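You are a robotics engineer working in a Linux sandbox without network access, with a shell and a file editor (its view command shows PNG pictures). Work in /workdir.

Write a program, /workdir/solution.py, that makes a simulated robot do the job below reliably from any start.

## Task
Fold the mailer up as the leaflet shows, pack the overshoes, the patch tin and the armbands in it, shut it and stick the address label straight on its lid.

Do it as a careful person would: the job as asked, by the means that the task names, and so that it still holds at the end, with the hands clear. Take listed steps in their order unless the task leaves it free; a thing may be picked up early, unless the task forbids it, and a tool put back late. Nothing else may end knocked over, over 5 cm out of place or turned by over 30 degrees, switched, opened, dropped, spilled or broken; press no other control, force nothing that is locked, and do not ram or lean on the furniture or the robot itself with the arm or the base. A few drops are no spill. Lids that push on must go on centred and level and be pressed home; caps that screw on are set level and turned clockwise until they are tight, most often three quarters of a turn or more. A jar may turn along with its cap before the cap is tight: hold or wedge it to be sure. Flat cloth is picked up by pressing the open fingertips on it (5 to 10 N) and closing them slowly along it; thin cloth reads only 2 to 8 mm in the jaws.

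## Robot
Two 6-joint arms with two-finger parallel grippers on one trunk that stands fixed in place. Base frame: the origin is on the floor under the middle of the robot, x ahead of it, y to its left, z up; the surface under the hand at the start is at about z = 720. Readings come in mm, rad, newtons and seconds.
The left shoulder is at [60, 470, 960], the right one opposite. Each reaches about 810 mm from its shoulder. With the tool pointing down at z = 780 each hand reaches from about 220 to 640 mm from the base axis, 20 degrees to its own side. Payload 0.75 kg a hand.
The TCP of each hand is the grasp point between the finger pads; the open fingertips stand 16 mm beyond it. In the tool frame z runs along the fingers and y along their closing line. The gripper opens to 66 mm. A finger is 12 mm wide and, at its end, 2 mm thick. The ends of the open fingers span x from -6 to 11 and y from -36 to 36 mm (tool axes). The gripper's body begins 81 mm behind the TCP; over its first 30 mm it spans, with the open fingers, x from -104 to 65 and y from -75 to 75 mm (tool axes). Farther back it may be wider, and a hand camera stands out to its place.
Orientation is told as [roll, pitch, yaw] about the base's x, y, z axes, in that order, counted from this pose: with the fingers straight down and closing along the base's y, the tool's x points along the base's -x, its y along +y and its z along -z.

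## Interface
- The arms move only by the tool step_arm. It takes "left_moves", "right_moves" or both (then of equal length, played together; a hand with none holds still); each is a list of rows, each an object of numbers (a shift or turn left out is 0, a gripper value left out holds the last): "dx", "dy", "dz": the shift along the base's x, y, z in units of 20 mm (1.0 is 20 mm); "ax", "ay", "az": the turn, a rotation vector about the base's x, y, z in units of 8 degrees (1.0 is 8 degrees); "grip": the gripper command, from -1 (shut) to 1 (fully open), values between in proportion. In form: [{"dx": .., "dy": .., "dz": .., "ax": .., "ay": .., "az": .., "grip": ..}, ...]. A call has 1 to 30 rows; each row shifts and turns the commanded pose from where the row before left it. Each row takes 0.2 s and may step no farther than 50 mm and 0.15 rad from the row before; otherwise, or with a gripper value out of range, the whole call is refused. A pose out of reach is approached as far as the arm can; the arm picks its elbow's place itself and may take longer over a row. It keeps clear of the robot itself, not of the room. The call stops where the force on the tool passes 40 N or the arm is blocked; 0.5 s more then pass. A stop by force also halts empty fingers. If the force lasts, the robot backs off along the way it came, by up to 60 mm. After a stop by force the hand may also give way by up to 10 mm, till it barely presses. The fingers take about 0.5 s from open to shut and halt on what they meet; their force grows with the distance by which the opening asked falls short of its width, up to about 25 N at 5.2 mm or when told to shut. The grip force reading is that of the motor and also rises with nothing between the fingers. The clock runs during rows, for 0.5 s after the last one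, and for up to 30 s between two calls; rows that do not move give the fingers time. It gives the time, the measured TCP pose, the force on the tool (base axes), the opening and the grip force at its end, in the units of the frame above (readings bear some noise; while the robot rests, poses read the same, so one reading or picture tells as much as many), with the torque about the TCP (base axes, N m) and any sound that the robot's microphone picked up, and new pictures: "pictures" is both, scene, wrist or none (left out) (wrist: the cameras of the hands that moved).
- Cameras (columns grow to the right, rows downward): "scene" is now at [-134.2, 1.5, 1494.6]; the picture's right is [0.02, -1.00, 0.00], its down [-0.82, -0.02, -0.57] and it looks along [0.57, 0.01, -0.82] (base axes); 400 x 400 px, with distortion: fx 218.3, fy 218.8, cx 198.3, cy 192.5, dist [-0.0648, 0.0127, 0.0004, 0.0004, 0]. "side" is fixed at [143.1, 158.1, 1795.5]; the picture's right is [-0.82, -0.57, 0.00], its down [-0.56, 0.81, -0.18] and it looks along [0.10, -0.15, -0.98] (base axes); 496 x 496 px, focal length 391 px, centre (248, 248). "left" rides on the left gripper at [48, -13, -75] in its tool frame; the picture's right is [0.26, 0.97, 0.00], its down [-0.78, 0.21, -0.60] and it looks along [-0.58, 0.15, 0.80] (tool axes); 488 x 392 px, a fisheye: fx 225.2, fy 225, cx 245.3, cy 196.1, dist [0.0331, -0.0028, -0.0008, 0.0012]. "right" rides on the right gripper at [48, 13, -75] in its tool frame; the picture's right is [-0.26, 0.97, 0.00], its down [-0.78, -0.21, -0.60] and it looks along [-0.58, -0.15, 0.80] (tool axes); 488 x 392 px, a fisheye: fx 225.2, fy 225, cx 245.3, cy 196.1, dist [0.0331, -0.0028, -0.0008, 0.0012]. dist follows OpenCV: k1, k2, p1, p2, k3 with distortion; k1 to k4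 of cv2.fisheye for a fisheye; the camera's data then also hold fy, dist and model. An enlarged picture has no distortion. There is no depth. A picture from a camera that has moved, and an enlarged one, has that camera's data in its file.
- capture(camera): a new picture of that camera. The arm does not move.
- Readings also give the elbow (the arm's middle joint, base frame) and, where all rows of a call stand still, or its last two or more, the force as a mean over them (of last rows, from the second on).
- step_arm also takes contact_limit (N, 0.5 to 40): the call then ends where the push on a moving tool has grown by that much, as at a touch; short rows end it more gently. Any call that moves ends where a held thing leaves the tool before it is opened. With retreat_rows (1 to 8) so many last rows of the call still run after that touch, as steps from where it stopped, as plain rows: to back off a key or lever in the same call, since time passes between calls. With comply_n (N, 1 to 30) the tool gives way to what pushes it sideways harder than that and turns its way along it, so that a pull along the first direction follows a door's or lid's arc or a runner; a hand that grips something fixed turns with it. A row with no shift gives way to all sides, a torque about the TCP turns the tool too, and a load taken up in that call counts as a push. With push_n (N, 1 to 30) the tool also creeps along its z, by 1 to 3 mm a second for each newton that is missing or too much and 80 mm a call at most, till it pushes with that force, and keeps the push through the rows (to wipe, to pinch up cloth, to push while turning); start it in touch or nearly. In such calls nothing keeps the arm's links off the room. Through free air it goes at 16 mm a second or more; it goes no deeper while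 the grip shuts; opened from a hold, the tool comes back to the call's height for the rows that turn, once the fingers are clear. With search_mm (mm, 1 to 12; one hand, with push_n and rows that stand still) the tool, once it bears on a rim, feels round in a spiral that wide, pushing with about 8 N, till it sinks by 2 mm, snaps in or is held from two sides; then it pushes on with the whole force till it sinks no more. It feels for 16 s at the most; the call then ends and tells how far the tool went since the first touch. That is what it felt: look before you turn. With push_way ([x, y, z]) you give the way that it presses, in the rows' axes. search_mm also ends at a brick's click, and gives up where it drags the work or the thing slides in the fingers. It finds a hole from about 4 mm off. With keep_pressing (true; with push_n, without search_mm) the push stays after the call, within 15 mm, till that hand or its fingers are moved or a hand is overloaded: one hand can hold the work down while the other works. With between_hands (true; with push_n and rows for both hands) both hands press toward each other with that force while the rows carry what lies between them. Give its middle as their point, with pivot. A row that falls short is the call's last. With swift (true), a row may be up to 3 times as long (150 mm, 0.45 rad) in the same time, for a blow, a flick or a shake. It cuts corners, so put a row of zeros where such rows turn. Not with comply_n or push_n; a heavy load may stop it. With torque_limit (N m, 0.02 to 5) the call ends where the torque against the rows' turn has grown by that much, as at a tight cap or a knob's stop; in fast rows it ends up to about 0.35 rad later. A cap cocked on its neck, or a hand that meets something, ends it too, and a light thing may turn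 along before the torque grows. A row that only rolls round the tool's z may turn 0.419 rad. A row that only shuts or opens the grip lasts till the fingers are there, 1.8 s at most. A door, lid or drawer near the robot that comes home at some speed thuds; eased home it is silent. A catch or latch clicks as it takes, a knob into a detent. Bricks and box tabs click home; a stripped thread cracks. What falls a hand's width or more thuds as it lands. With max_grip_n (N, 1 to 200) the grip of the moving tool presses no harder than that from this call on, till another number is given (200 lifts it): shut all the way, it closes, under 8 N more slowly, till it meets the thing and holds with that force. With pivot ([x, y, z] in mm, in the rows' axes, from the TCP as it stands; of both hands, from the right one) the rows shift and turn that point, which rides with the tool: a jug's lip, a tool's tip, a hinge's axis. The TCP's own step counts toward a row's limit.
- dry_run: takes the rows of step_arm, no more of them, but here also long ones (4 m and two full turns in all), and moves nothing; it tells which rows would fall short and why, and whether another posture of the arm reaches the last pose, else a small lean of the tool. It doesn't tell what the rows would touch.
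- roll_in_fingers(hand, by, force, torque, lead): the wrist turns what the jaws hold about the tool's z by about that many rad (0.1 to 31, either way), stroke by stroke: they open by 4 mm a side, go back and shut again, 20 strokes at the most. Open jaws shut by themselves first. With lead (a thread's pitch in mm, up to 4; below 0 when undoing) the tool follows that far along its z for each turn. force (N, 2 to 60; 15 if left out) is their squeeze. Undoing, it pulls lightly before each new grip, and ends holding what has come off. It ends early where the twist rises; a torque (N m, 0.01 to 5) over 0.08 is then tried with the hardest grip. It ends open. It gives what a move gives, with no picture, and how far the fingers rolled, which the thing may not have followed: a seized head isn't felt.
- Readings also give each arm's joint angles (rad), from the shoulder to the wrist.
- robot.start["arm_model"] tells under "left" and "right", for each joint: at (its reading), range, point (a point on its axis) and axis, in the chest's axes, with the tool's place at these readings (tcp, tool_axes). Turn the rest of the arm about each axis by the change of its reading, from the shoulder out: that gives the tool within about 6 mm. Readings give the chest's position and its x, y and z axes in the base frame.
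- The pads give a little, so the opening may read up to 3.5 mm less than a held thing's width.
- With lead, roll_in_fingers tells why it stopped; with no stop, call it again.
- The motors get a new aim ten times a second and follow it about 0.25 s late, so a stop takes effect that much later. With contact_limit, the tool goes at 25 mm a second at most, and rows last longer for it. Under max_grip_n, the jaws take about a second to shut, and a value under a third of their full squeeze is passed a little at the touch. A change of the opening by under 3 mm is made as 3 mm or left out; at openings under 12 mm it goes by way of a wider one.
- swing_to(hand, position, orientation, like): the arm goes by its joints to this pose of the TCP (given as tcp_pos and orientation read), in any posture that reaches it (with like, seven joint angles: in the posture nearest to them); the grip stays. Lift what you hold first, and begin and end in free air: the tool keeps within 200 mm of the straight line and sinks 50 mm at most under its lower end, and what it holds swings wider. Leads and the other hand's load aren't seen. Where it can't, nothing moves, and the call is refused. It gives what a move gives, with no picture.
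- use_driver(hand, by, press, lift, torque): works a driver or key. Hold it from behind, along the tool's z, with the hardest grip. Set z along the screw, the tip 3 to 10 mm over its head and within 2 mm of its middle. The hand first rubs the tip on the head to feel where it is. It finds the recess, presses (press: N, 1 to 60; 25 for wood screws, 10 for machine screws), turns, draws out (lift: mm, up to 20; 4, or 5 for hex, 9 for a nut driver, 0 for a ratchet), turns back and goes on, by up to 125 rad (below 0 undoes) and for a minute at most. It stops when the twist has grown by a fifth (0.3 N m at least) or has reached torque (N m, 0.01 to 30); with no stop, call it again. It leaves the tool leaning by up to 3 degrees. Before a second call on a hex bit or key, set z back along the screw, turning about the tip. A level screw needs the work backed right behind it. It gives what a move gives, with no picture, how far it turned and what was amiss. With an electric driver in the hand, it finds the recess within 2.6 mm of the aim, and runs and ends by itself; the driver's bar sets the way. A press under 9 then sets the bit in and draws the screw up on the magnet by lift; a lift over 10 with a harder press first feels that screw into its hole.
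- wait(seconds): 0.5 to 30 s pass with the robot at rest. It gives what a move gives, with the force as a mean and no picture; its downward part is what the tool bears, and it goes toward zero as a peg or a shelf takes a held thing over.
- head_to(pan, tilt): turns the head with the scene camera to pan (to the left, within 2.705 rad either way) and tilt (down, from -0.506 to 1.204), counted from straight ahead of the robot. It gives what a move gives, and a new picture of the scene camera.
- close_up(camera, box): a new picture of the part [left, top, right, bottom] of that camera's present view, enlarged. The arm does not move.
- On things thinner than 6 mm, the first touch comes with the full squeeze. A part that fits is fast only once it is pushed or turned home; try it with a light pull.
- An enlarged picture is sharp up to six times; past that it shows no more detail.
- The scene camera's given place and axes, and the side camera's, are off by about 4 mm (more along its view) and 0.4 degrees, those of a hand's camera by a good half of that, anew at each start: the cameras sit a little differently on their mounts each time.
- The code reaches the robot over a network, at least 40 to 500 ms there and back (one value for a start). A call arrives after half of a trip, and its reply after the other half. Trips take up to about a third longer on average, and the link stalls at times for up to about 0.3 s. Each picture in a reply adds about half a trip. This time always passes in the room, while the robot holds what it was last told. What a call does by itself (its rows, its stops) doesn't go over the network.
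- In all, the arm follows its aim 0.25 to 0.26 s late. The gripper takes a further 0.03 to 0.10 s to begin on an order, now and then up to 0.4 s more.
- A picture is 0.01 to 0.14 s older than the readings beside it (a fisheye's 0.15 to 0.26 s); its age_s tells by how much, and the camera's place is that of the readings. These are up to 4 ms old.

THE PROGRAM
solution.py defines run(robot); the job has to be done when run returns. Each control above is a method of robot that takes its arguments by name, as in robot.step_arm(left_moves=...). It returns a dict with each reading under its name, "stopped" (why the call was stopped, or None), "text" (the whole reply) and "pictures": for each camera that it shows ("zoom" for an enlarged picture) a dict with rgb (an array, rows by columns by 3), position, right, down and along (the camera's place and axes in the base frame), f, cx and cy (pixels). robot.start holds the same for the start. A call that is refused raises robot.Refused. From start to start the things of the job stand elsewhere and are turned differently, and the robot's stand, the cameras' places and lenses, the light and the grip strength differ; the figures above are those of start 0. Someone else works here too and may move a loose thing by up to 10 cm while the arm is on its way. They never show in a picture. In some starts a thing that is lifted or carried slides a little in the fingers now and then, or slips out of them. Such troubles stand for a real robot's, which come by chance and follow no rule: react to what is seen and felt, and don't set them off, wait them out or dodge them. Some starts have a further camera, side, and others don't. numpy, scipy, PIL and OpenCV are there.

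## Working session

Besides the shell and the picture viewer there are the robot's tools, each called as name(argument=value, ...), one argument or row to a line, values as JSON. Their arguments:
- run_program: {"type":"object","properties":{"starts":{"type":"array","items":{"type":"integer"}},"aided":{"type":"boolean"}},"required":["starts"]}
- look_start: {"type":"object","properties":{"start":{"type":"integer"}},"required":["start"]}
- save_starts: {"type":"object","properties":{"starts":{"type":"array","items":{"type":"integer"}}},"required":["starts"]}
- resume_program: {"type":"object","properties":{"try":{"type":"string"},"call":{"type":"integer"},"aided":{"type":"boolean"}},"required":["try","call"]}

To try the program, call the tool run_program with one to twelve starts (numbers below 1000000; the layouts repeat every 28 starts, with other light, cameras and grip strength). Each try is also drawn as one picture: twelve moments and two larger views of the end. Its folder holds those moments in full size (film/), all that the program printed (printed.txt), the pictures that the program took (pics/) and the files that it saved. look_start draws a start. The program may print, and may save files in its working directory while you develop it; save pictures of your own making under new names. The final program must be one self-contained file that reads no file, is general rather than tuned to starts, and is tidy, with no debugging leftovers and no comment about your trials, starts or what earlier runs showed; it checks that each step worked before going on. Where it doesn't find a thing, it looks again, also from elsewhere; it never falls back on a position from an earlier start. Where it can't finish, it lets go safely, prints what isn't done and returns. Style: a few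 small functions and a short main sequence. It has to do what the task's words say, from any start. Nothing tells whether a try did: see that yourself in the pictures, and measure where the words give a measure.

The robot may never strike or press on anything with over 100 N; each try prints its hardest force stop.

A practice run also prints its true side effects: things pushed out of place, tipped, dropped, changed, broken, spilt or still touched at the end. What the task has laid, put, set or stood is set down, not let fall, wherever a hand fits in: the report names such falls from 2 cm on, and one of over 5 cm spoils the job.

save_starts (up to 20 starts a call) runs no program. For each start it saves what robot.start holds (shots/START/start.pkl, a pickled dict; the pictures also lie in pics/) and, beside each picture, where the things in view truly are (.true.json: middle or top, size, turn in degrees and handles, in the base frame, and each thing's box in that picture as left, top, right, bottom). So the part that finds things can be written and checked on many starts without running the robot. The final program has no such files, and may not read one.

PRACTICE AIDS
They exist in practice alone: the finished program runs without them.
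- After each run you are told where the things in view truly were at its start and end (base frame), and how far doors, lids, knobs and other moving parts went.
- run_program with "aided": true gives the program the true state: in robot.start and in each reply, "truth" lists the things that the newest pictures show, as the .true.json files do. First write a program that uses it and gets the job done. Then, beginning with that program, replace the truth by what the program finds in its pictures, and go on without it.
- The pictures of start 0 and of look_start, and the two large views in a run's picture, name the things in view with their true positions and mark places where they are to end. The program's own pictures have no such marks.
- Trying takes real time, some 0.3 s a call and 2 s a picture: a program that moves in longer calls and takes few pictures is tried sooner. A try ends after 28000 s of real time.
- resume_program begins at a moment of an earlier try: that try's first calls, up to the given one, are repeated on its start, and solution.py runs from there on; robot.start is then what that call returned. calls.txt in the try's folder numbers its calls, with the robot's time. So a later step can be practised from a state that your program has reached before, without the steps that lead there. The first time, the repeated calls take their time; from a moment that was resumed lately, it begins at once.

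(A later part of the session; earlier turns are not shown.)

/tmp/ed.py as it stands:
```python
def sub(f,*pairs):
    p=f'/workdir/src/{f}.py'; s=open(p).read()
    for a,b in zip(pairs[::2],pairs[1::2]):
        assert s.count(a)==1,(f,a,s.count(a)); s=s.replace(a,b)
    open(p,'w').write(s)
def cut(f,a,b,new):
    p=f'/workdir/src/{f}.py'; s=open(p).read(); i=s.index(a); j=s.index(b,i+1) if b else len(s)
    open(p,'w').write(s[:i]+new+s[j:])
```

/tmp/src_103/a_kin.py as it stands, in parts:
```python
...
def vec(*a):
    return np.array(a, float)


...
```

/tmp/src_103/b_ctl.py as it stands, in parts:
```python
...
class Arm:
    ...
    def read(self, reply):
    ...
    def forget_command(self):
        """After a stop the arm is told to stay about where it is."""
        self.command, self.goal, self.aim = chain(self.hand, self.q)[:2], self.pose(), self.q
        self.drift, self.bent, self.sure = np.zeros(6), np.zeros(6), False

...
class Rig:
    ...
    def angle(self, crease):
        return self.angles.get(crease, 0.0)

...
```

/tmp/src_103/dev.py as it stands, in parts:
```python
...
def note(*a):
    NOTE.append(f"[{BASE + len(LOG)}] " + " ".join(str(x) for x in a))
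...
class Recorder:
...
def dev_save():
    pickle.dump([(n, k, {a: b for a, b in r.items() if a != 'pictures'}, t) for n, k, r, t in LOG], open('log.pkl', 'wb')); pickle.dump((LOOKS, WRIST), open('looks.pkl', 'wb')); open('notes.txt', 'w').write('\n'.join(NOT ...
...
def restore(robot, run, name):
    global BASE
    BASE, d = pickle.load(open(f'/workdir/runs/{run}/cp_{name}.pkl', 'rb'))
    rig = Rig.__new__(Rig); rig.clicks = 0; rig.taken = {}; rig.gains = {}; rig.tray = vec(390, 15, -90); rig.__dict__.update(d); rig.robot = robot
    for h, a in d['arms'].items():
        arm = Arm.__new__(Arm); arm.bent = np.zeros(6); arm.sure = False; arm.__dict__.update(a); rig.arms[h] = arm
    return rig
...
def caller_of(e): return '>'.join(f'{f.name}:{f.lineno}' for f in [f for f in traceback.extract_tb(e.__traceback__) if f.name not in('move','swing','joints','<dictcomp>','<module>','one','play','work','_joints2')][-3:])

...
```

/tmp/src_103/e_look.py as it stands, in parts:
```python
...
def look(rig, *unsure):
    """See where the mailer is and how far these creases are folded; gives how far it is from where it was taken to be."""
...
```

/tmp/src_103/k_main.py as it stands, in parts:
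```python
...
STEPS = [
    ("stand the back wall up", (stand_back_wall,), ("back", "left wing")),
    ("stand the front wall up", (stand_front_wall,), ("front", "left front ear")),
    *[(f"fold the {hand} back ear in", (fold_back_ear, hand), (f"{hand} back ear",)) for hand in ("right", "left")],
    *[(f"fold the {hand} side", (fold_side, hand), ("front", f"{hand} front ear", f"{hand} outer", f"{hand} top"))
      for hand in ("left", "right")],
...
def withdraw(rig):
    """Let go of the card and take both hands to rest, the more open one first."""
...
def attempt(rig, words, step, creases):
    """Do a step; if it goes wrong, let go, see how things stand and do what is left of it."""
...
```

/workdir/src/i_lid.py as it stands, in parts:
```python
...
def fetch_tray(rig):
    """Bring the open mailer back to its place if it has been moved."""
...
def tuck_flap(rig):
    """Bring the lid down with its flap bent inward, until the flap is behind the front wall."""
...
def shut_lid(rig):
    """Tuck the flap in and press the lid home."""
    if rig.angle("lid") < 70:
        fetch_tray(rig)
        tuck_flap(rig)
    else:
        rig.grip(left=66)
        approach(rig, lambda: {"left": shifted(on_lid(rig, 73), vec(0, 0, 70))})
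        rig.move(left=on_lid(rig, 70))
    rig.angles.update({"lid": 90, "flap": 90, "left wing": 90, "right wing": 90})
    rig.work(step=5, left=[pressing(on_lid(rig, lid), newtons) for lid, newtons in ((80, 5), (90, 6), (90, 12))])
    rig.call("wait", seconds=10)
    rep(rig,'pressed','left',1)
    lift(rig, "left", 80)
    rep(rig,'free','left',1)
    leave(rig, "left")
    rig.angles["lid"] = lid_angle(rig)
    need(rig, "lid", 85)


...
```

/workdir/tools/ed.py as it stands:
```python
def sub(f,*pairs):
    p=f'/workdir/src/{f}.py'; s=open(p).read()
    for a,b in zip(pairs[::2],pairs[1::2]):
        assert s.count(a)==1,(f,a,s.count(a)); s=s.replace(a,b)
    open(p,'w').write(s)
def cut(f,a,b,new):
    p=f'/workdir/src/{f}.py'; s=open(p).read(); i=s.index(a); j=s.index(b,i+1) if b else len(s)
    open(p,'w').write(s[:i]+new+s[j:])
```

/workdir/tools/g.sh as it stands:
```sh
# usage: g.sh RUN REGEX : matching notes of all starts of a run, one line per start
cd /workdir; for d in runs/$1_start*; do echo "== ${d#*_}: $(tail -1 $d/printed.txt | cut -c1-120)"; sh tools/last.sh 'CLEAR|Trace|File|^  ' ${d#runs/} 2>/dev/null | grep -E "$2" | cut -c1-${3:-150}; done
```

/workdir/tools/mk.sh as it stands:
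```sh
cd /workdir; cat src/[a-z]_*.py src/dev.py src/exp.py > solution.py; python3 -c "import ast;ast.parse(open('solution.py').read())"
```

```bash
cd /workdir; cut -c1-200 runs/105_start157/notes.txt | head -90; cat > src/exp.py <<'E'
def run(robot):
    rig = restore(Recorder(robot), '103_start157', 's11')
    try:
        for a in rig.arms.values():
            a.read(robot.start); a.forget_command(); a.opening = a.gap
        rig.blank = vec(424, 36, -90); rig.angles.update({'lid': 57, 'flap': 90})
        withdraw(rig); look(rig)
        attempt(rig, *STEPS[11])
        print('DONE')
    except Exception as e: print(caller_of(e), repr(e)[:150]); note(traceback.format_exc())
    finally: dev_save()
E
sh tools/mk.sh; sed -n '512,520p' runs/103_start157/calls.txt
```

```text
[486]        Rliwi=90 Lliwi=88 Rwato=81 Lwato=81 Rouwa=90 Louwa=90 Rinwa=98 Linwa=98 tufl=68 mailer@[392.0, 28.0, 721.0],-89.0,0
[486] SEE fetch_tray [393.  30. -89.] moved [-1. -0.  0.] err [0. 0. 0.] doubt 20 lid:-1/ flap:67/67.7
[489]        tufl=68 li=-1 Lliwi=88 Rliwi=90 Lwato=81 Rwato=81 bawa=89 Linwa=98 frwa=90 mailer@[392.0, 28.0, 721.0],-89.0,0
[489] SEE approach [393.  30. -89.] moved [ 0. -0.  0.] err [ 0. -0.  0.] doubt 23 lid:-1/-1.3 flap:67/67.7
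[494] over [  0.3  64.7 204.6] [ 0.1  0.4 -7.8] 42.0
[495]       tufl=68 li=-1 Lliwi=88 Rliwi=90 Lwato=81 Rwato=81 bawa=89 Linwa=98 frwa=90 mailer@[392.0, 28.0, 721.0],-89.0,0
[496] astride [ -4.4  63.7 165.2] [-18.   21.4  -1.4] 42.0
[497]       tufl=102 Lliwi=88 Rliwi=90 bawa=89 Lwato=81 Rwato=81 Linwa=98 Rinwa=98 frwa=90 mailer@[392.0, 28.0, 722.0],-89.0,0
[498] (10, 3, -15) [  0.7  39.8 134.1] [ 16.8 -19.1   2.4] 37.4
[499]       tufl=129 li=11 Lliwi=88 Rliwi=90 bawa=91 Lwato=81 Rwato=81 frwa=90 Linwa=98 Rinwa=98 mailer@[392.0, 30.0, 721.0],-89.0,0
[500] (25, np.float64(3.0), -10) [  0.9  23.5 127.5] [ 14.4 -17.    5.4] 37.8
[501]       tufl=125 li=25 Lliwi=88 Rliwi=90 Lwato=81 bawa=91 Rwato=81 frwa=90 Linwa=98 Rinwa=98 mailer@[392.0, 30.0, 721.0],-89.0,0
[502] (40, np.float64(3.0), -10) [ -0.6   7.2 113.6] [ 10.2 -14.9   2.3] 37.4
[503]       tufl=123 li=43 Lliwi=88 Rliwi=90 frwa=90 Lwato=81 Rwato=81 bawa=91 Linwa=98 Rinwa=98 mailer@[392.0, 30.0, 721.0],-89.0,0
[504] (52, np.float64(3.0), -11) [ -1.1  -3.  100.1] [  7.3 -14.1   1.3] 37.4
[505]       tufl=120 li=58 frwa=90 Lliwi=88 Rliwi=90 Lwato=81 Rwato=81 bawa=91 Linwa=98 Rinwa=98 mailer@[392.0, 29.0, 721.0],-89.0,0
[506] (61, np.float64(3.0), -8) [-1.4 -6.6 93. ] [  6.3 -12.9   1. ] 37.8
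[507]       tufl=119 li=65 frwa=90 Lliwi=88 Rliwi=90 Lwato=81 Rwato=81 bawa=91 Linwa=98 Rinwa=98 mailer@[392.0, 29.0, 721.0],-89.0,0
[508] (68, np.float64(3.0), 0) [-3.3 -5.9 91.8] [ 3.4 -6.7  5. ] 37.8
[509]       tufl=118 li=66 frwa=90 Lliwi=88 Rliwi=90 Lwato=81 Rwato=81 bawa=91 Linwa=98 Rinwa=98 mailer@[394.0, 27.0, 721.0],-90.0,0
[510] (68, np.float64(4.9), -1) [-3.3 -6.2 91. ] [ 0.  -3.5  4.7] 37.8
[511]       tufl=117 li=67 frwa=90 Lliwi=89 Rliwi=90 Lwato=81 Rwato=81 bawa=91 Linwa=98 Rinwa=98 mailer@[394.0, 27.0, 721.0],-90.0,0
[512] opened [-4.6 -9.2 89.8] [-8.1 14.1  3.6] 66.1
[513]       tufl=104 li=68 frwa=89 Lliwi=89 Rliwi=90 Lwato=81 Rwato=81 Linwa=98 bawa=91 Rinwa=98 mailer@[390.0, 27.0, 721.0],-90.0,0
[515] pressed [ -3.3 -16.5  63.2] [ 1.1  0.  10.2] 66.1
[516]       frwa=89 tufl=88 li=91 Lliwi=89 Lwato=81 Rliwi=90 Rwato=81 Linwa=98 Rinwa=98 bawa=91 mailer@[388.0, 27.0, 721.0],-90.0,0
[517] free [-10.3 -17.1 149.4] [ 1.5 -0.3 -7.3] 65.8
[518]       li=91 frwa=89 tufl=88 Rwato=81 Lwato=81 Rliwi=90 Rinwa=98 Lliwi=89 Rouwa=90 bawa=91 mailer@[386.0, 30.0, 721.0],-90.0,0
[523]        Lwato=81 Louwa=90 Linwa=98 Lliwi=89 li=91 bawa=91 tufl=88 frwa=89 Rwato=81 mailer@[386.0, 30.0, 721.0],-90.0,0
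[523] SEE approach [386.  32. -90.] moved [-6.  2. -1.] err [-0. -0. -0.] doubt 26 lid:90/91.3 flap:90/88.3
[527] lid tops [66. 69. 69.]
[527] CHECKPOINT s12
512 1067.5 s wait
513 1067.5 s capture
514 1069.0 s step_arm
515 1071.2 s step_arm
516 1074.2 s step_arm
517 1075.0 s swing_to
518 1078.6 s step_arm
519 1078.7 s close_up
520 1079.1 s close_up
```

resume_program(
  try="103_start157",
  call=515,
  aided=true,
)

```text
start 157: the program ran to its end; ended at 1178 s after 56 calls; force stops 0; side effects: none; picture: runs/106_start157/film.png
truly, at the start (base frame, mm): mailer middle [283.0, 107.0, 721.0], turned -68.0 degrees; overshoes middle [519.0, 463.0, 737.0], turned -37.0 degrees; mailer inside top [287.0, 108.0, 723.0], turned -68.0 degrees; patch tin middle [431.0, 510.0, 737.0], turned -121.0 degrees; armbands middle [369.0, 560.0, 737.0], turned -116.0 degrees; address label middle [376.0, -263.0, 795.0], turned -73.0 degrees; mailer right outer wall middle [330.0, -9.0, 721.0], turned to -0.0 degrees (shut 90.0, open 0.0); mailer right front ear middle [248.0, -30.0, 721.0], turned to -0.0 degrees (shut 90.0, open 0.0); mailer right wall top middle [343.0, -41.0, 721.0], turned to 0.0 degrees (shut 90.0, open 0.0); mailer front wall middle [204.0, 75.0, 721.0], turned to 0.0 degrees (shut 90.0, open 0.0); mailer right inner wall middle [356.0, -73.0, 721.0], turned to 0.0 degrees (shut 90.0, open 0.0); mailer right back ear middle [404.0, 33.0, 721.0], turned to 0.0 degrees (shut 90.0, open 0.0); mailer back wall middle [363.0, 139.0, 721.0], turned to -0.0 degrees (shut 90.0, open 0.0); mailer left lid wing middle [402.0, 268.0, 721.0], turned to 0.0 degrees (shut 90.0, open 0.0); mailer left back ear middle [319.0, 244.0,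 721.0], turned to 0.0 degrees (shut 90.0, open 0.0); mailer right lid wing middle [480.0, 72.0, 721.0], turned to 0.0 degrees (shut 90.0, open 0.0)
truly, at the end (base frame, mm): mailer middle [527.0, 18.0, 721.0], turned -92.0 degrees; overshoes middle [528.0, -9.0, 731.0], turned -180.0 degrees; mailer inside top [531.0, 18.0, 723.0], turned -92.0 degrees; patch tin middle [542.0, -6.0, 748.0], turned -145.0 degrees; armbands middle [531.0, 56.0, 731.0], turned -6.0 degrees; address label middle [376.0, -263.0, 795.0], turned -73.0 degrees; mailer left lid wing middle [527.0, 101.0, 798.0], turned to 88.3 degrees (shut 90.0, open 0.0); mailer left wall top middle [530.0, 108.0, 785.0], turned to 81.4 degrees (shut 90.0, open 0.0); mailer left inner wall middle [530.0, 104.0, 755.0], turned to 97.9 degrees (shut 90.0, open 0.0); mailer left outer wall middle [530.0, 112.0, 753.0], turned to 89.6 degrees (shut 90.0, open 0.0); mailer front wall middle [473.0, 20.0, 753.0], turned to 91.1 degrees (shut 90.0, open 0.0); mailer tuck flap middle [470.0, 20.0, 857.0], turned to 19.2 degrees (shut 90.0, open 0.0); mailer lid middle [538.0, 18.0, 816.0], turned to 52.1 degrees (shut 90.0, open 0.0); mailer back wall middle [580.0, 16.0, 753.0], turned to 90.5 degrees (shut 90.0, open 0.0); mailer right lid wing middle [521.0, -64.0, 798.0], turned to 89.3 degrees (shut 90.0, open 0.0); mailer right inner wall middle [524.0, -68.0, 755.0], turned to 97.6 degrees (shut 90.0, open 0.0)
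truly, parts that move: mailer right outer wall turns from 90 (shut) to 0 (open) degrees: -0 at the start, -0 to 89.6 on the way, 89.6 at the end; mailer right front ear turns from 90 (shut) to 0 (open) degrees: -0 at the start, -0 to -0 on the way, -0 at the end; mailer right wall top turns from 90 (shut) to 0 (open) degrees: 0 at the start, 0 to 81.6 on the way, 81.6 at the end; mailer front wall turns from 90 (shut) to 0 (open) degrees: 0 at the start, 0 to 91.2 on the way, 91.1 at the end; mailer right inner wall turns from 90 (shut) to 0 (open) degrees: 0 at the start, 0 to 98.5 on the way, 97.6 at the end; mailer right back ear turns from 90 (shut) to 0 (open) degrees: 0 at the start, 0 to 0 on the way, 0 at the end; mailer back wall turns from 90 (shut) to 0 (open) degrees: -0 at the start, -0 to 91.2 on the way, 90.5 at the end; mailer left lid wing turns from 90 (shut) to 0 (open) degrees: 0 at the start, 0 to 89 on the way, 88.3 at the end
Trying to shut the lid: the left hand has missed the side wall.
Trying to shut the lid: the lid crease stands at only 57 degrees.
Trying to shut the lid: the right hand has missed the side wall.
Trying to shut the lid: the left hand has missed the side wall.
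run:2292>attempt:2065 Trouble('it did not work in four tries')
```

```bash
cd /workdir; cut -c1-200 runs/106_start157/notes.txt | head -70
```

```text
[490]        mailer@[425.0, 35.0, 721.0],-91.0,0
[490] SEE look [424.  36. -91.] moved [-0.  0. -1.] err [0. 0. 0.] doubt 48 lid:63/ flap:91/
[491]        mailer@[425.0, 35.0, 721.0],-91.0,0
[491] SEE fetch_tray [424.  36. -91.] moved [-0.  0.  0.] err [-0.  0.  0.] doubt 42 lid:67/ flap:94/
[494]        Lliwi=88 tufl=10 Lwato=81 Linwa=98 Louwa=90 li=56 frwa=90 bawa=91 Rliwi=90 Rwato=81 mailer@[423.0, 28.0, 721.0],-87.0,0
[494] SEE approach [422.  30. -87.] moved [-1. -7.  3.] err [ 1.  0. -1.] doubt 51 lid:70/55.8 flap:99/9.7
[496] AGAIN fetch_tray:1763>take_side_wall:1742>pinch:912 the left hand has missed the side wall
[501]        mailer@[460.0, 10.0, 721.0],-89.0,0
[501] SEE attempt [458.  12. -88.] moved [ 35. -18.  -1.] err [-1.  1.  0.] doubt 42 lid:75/ flap:98/
[502]        mailer@[460.0, 10.0, 721.0],-89.0,0
[502] SEE attempt [459.  12. -89.] moved [ 1.  0. -1.] err [ 0.  1. -0.] doubt 60 lid:75/ flap:98/
[505]        tufl=15 li=59 Lliwi=88 frwa=91 Lwato=81 Rliwi=89 Rwato=81 Linwa=98 Louwa=90 bawa=91 mailer@[460.0, 10.0, 721.0],-88.0,0
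[505] SEE approach [460.  11. -88.] moved [ 0. -1.  0.] err [ 1.  0. -1.] doubt 44 lid:75/59.4 flap:98/14.8
[508] pressed [  0.4 -15.1  67.6] [ 1.8 -2.  19.3] 66.1
[509]       tufl=22 frwa=91 li=88 Lliwi=89 Lwato=81 Linwa=98 Rliwi=89 Rwato=81 Louwa=90 Rinwa=98 mailer@[463.0, 9.0, 721.0],-88.0,0
[510] free [ -1.4 -14.9 142.4] [-0.8  2.2 -7. ] 66.1
[511]       tufl=20 li=57 frwa=91 Lliwi=88 Rliwi=89 Lwato=81 Rwato=81 Linwa=98 Rinwa=98 Louwa=90 mailer@[462.0, 10.0, 721.0],-88.0,0
[516]        Lwato=81 Lliwi=88 Louwa=90 Linwa=98 li=55 tufl=20 frwa=91 bawa=91 Rliwi=89 mailer@[462.0, 10.0, 721.0],-88.0,0
[516] SEE approach [461.  12. -88.] moved [ 2.  0. -0.] err [ 0.  0. -1.] doubt 62 lid:90/54.8 flap:90/19.7
[520] lid tops [124.5 104.   75.5]
[520] AGAIN attempt:2062>shut_lid:1896>need:1060 the lid crease stands at only 57 degrees
[523]        mailer@[462.0, 10.0, 721.0],-88.0,0
[523] SEE attempt [461.  12. -88.] moved [-0.  0.  0.] err [-0.  0. -1.] doubt 62 lid:59/ flap:89/
[524]        mailer@[462.0, 10.0, 721.0],-88.0,0
[524] SEE fetch_tray [461.  12. -88.] moved [ 0. -0. -0.] err [ 0.  0. -1.] doubt 64 lid:58/ flap:88/
[527]        Rliwi=89 tufl=20 Rwato=81 Rinwa=98 Rouwa=90 li=56 frwa=91 bawa=91 Lliwi=88 mailer@[462.0, 16.0, 721.0],-91.0,0
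[527] SEE approach [461.  18. -91.] moved [-0.  6. -3.] err [-0.  0. -0.] doubt 54 lid:61/56.1 flap:89/19.6
[529] AGAIN fetch_tray:1763>take_side_wall:1742>pinch:912 the right hand has missed the side wall
[534]        mailer@[496.0, 36.0, 721.0],-89.0,0
[534] SEE attempt [494.  37. -89.] moved [33. 20.  2.] err [-1.  0. -1.] doubt 37 lid:59/ flap:87/
[535]        mailer@[496.0, 36.0, 721.0],-89.0,0
[535] SEE attempt [496.  38. -88.] moved [2. 1. 1.] err [1. 1. 0.] doubt 46 lid:57/ flap:85/
[536]        mailer@[496.0, 36.0, 721.0],-89.0,0
[536] SEE fetch_tray [496.  38. -88.] moved [ 0. -0. -0.] err [1. 1. 0.] doubt 47 lid:55/ flap:82/
[539]        Lliwi=88 tufl=20 Lwato=81 Linwa=98 Louwa=90 li=54 frwa=91 bawa=91 Rliwi=89 Rwato=82 mailer@[496.0, 30.0, 721.0],-86.0,0
[539] SEE approach [496.  32. -86.] moved [-0. -6.  3.] err [ 1.  0. -0.] doubt 27 lid:57/54.5 flap:85/19.5
[541] AGAIN fetch_tray:1763>take_side_wall:1742>pinch:912 the left hand has missed the side wall
[541] Traceback (most recent call last):
  File "solution.py", line 2292, in run
    attempt(rig, *STEPS[11])
    ~~~~~~~^^^^^^^^^^^^^^^^^
  File "solution.py", line 2065, in attempt
    raise Trouble("it did not work in four tries")
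<run_path>.Trouble: it did not work in four tries
```

```bash
cd /workdir; python3 - <<'E'
exec(open('/workdir/tools/ed.py').read())
sub('i_lid','''    if rig.angle("lid") < 70:
        fetch_tray(rig)
        tuck_flap(rig)''','''    if rig.angle("lid") < 25:
        fetch_tray(rig)
    if rig.angle("lid") < 70:
        tuck_flap(rig)''')
E
grep -B6 -A12 AGAIN runs/103_start156/notes.txt | cut -c1-160; python3 tools/near.py 103 | tail -40; sh tools/g.sh 103 'TEXT.*(stopped|thud|reach)' | cut -c1-150 | grep -v "^==" | sed 's/^\[[0-9]*\]//' | sort | uniq -c | sort -rn | head
```

```text
[395] at hand patch tin [ 8. -2.  0.] 0.79
[395] lies [29.   0.3] 89.6745026743793
[396] CHECKPOINT s8
[399] SEE fetch_tray [391.   6. -91.] moved [ 0.  0. -0.] err  doubt 16 lid:-0/ flap:1/
[400] found armbands [514. 400. 132.] 0.77
[405] at hand armbands [-30.  56. -10.] 0.0
[405] AGAIN pack:1729>pick:1665>good_at_hand:1217 the hand does not see the armbands
[410] SEE attempt [391.   6. -91.] moved [-0. -0.  0.] err  doubt 17 lid:-0/ flap:1/
[412] SEE fetch_tray [391.   6. -91.] moved [ 0. -0.  0.] err  doubt 18 lid:-0/ flap:1/
[413] found armbands [438. 342. 114.] 0.77
[418] at hand armbands [-2. -2.  2.] 0.79
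[421] grasp 115.6110031953324 [ 2.1  1.  -0.5] 35.0
[424] SEE approach [390.   6. -91.] moved [-0. -0.  0.] err  doubt 17 lid:-0/ flap:1/
[429] at hand armbands [ 0.  0. -2.] 0.55
[431] ('laid', np.float64(2.3071848214251047)) [33.8  0.4  6.7] [-8.4 12.5  9.6] 35.0
[436] at hand armbands [ 8. -2.  0.] 0.78
[436] lies [-32.5   1.3] 90.13260572842758
[437] CHECKPOINT s9
[440] SEE approach [391.   6. -91.] moved [ 0.  0. -0.] err  doubt 11 lid:-0/ flap:1/
103_start131 [ 351. -272. -105.] roll_side:L rail-R fish 2@262; roll_side:R rail-L fish 3@318; s13:R fish-deck 3@512; s13:R finger-feeder 1@516
103_start132 [ 438. -452. -129.] raise_front_wall:L fish-R rail 6@170; roll_side:L rail-R fish 2@263; roll_side:R rail-L fish 2@326; s13:R finger-feeder 1@527
103_start133 [ 496. -387.  -68.] roll_side:L rail-R fish 3@264; roll_side:R rail-L fish 1@318; s7:L d405-leaflet 5@350; s13:R finger-feeder 1@521
103_start134 [ 480. -253.  -99.] roll_side:L rail-R fish 3@262; roll_side:R rail-L fish 2@316; s13:R finger-feeder 1@519
103_start135 [ 406. -259.  -78.] roll_side:L rail-R fish 3@255; roll_side:R rail-L fish 2@316; s13:R finger-feeder 3@515
103_start136 [ 391. -315. -118.] roll_side:L rail-R fish 4@255; roll_side:R rail-L fish 3@315; s13:R finger-feeder 1@512
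103_start137 [ 425. -250.  -52.] fold_ear:R fish-feeder -2@185; roll_side:L rail-R fish 3@264; roll_side:R rail-L fish 3@325; s9:L rail-deck 2@417; s13:R finger-feeder 3@530
103_start138 [ 434. -361.  -97.] roll_side:L rail-R fish 4@255; roll_side:R rail-L fish 2@314; s13:R finger-feeder 2@515
103_start139 [ 432. -219.  -63.] pry:R d405-L rail 5@101; pry:L rail-R d405 5@101; fold_ear:R fish-feeder -1@208; fold_ear:R rail-feeder 5@210; roll_side:L rail-R fish 3@287; roll_side:R rail-L fish 1@347; s13:R finger-feeder 2@543
103_start156 [ 401. -357.  -85.] roll_side:L rail-R fish 1@261; roll_side:R rail-L fish 2@320; s13:R finger-feeder 3@524
103_start157 [ 417. -248.  -73.] roll_side:L rail-R fish 2@255; roll_side:R rail-L fish 3@316
103_start173 [ 444. -199.  -87.] fold_ear:R fish-feeder 2@175; roll_side:L rail-R fish 3@257; roll_side:R rail-L fish 2@321; s13:R finger-feeder 0@515
     13  TEXT ['stopped in row 2 (left hand): the held thing left the tool; the commanded p']
     12  TEXT ['stopped in row 2 (right hand): the held thing left the tool; the commanded ']
      5  TEXT ['heard: click, click', 'stopped in row 2 (right hand): the held thing left the tool; the commanded ']
      3  TEXT ['stopped in row 1 (right hand): the held thing left the tool; the commanded ']
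      1  TEXT ['stopped in row 5 (left hand): the held thing left the tool; the commanded p']
      1  TEXT ['stopped in row 4 (left hand): the held thing left the tool; the commanded p']
      1  TEXT ['heard: click, click', 'stopped in row 2 (left hand): the held thing left the tool; the commanded p']
```

```bash
cd /workdir && ls && ls src tools && wc -l src/*.py && cat src/full.txt && cat tools/mk.sh
```

```text
old_e_fold_A.py
old_e_fold_B.py
old_e_fold_C.py
old_f_sides.py
old_f_sides2.py
pics
runs
shots
solution.py
src
start0
tools
src:
a_kin.py
b_ctl.py
c_vis.py
d_box.py
dev.py
e_look.py
exp.py
f_fold.py
full.txt
g_sides.py
h_pack.py
head.txt
i_lid.py
j_label.py
k_main.py

tools:
calls.py
ed.py
fake.py
final.py
findtest.py
g.sh
goodset.py
goodtest.py
last.sh
layouts.py
lib0.py
mk.sh
mont.py
near.py
off.py
plan.py
seestat.py
seetest.py
stiff.py
sv.py
trace.py
truth.py
vis0.py
    96 src/a_kin.py
   249 src/b_ctl.py
   332 src/c_vis.py
   235 src/d_box.py
   190 src/dev.py
   306 src/e_look.py
    11 src/exp.py
   251 src/f_fold.py
   153 src/g_sides.py
   108 src/h_pack.py
   174 src/i_lid.py
   116 src/j_label.py
    75 src/k_main.py
  2296 total
def run(robot):
    try: main(Recorder(robot))
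    finally: dev_save()
cd /workdir; cat src/[a-z]_*.py src/dev.py src/exp.py > solution.py; python3 -c "import ast;ast.parse(open('solution.py').read())"
```

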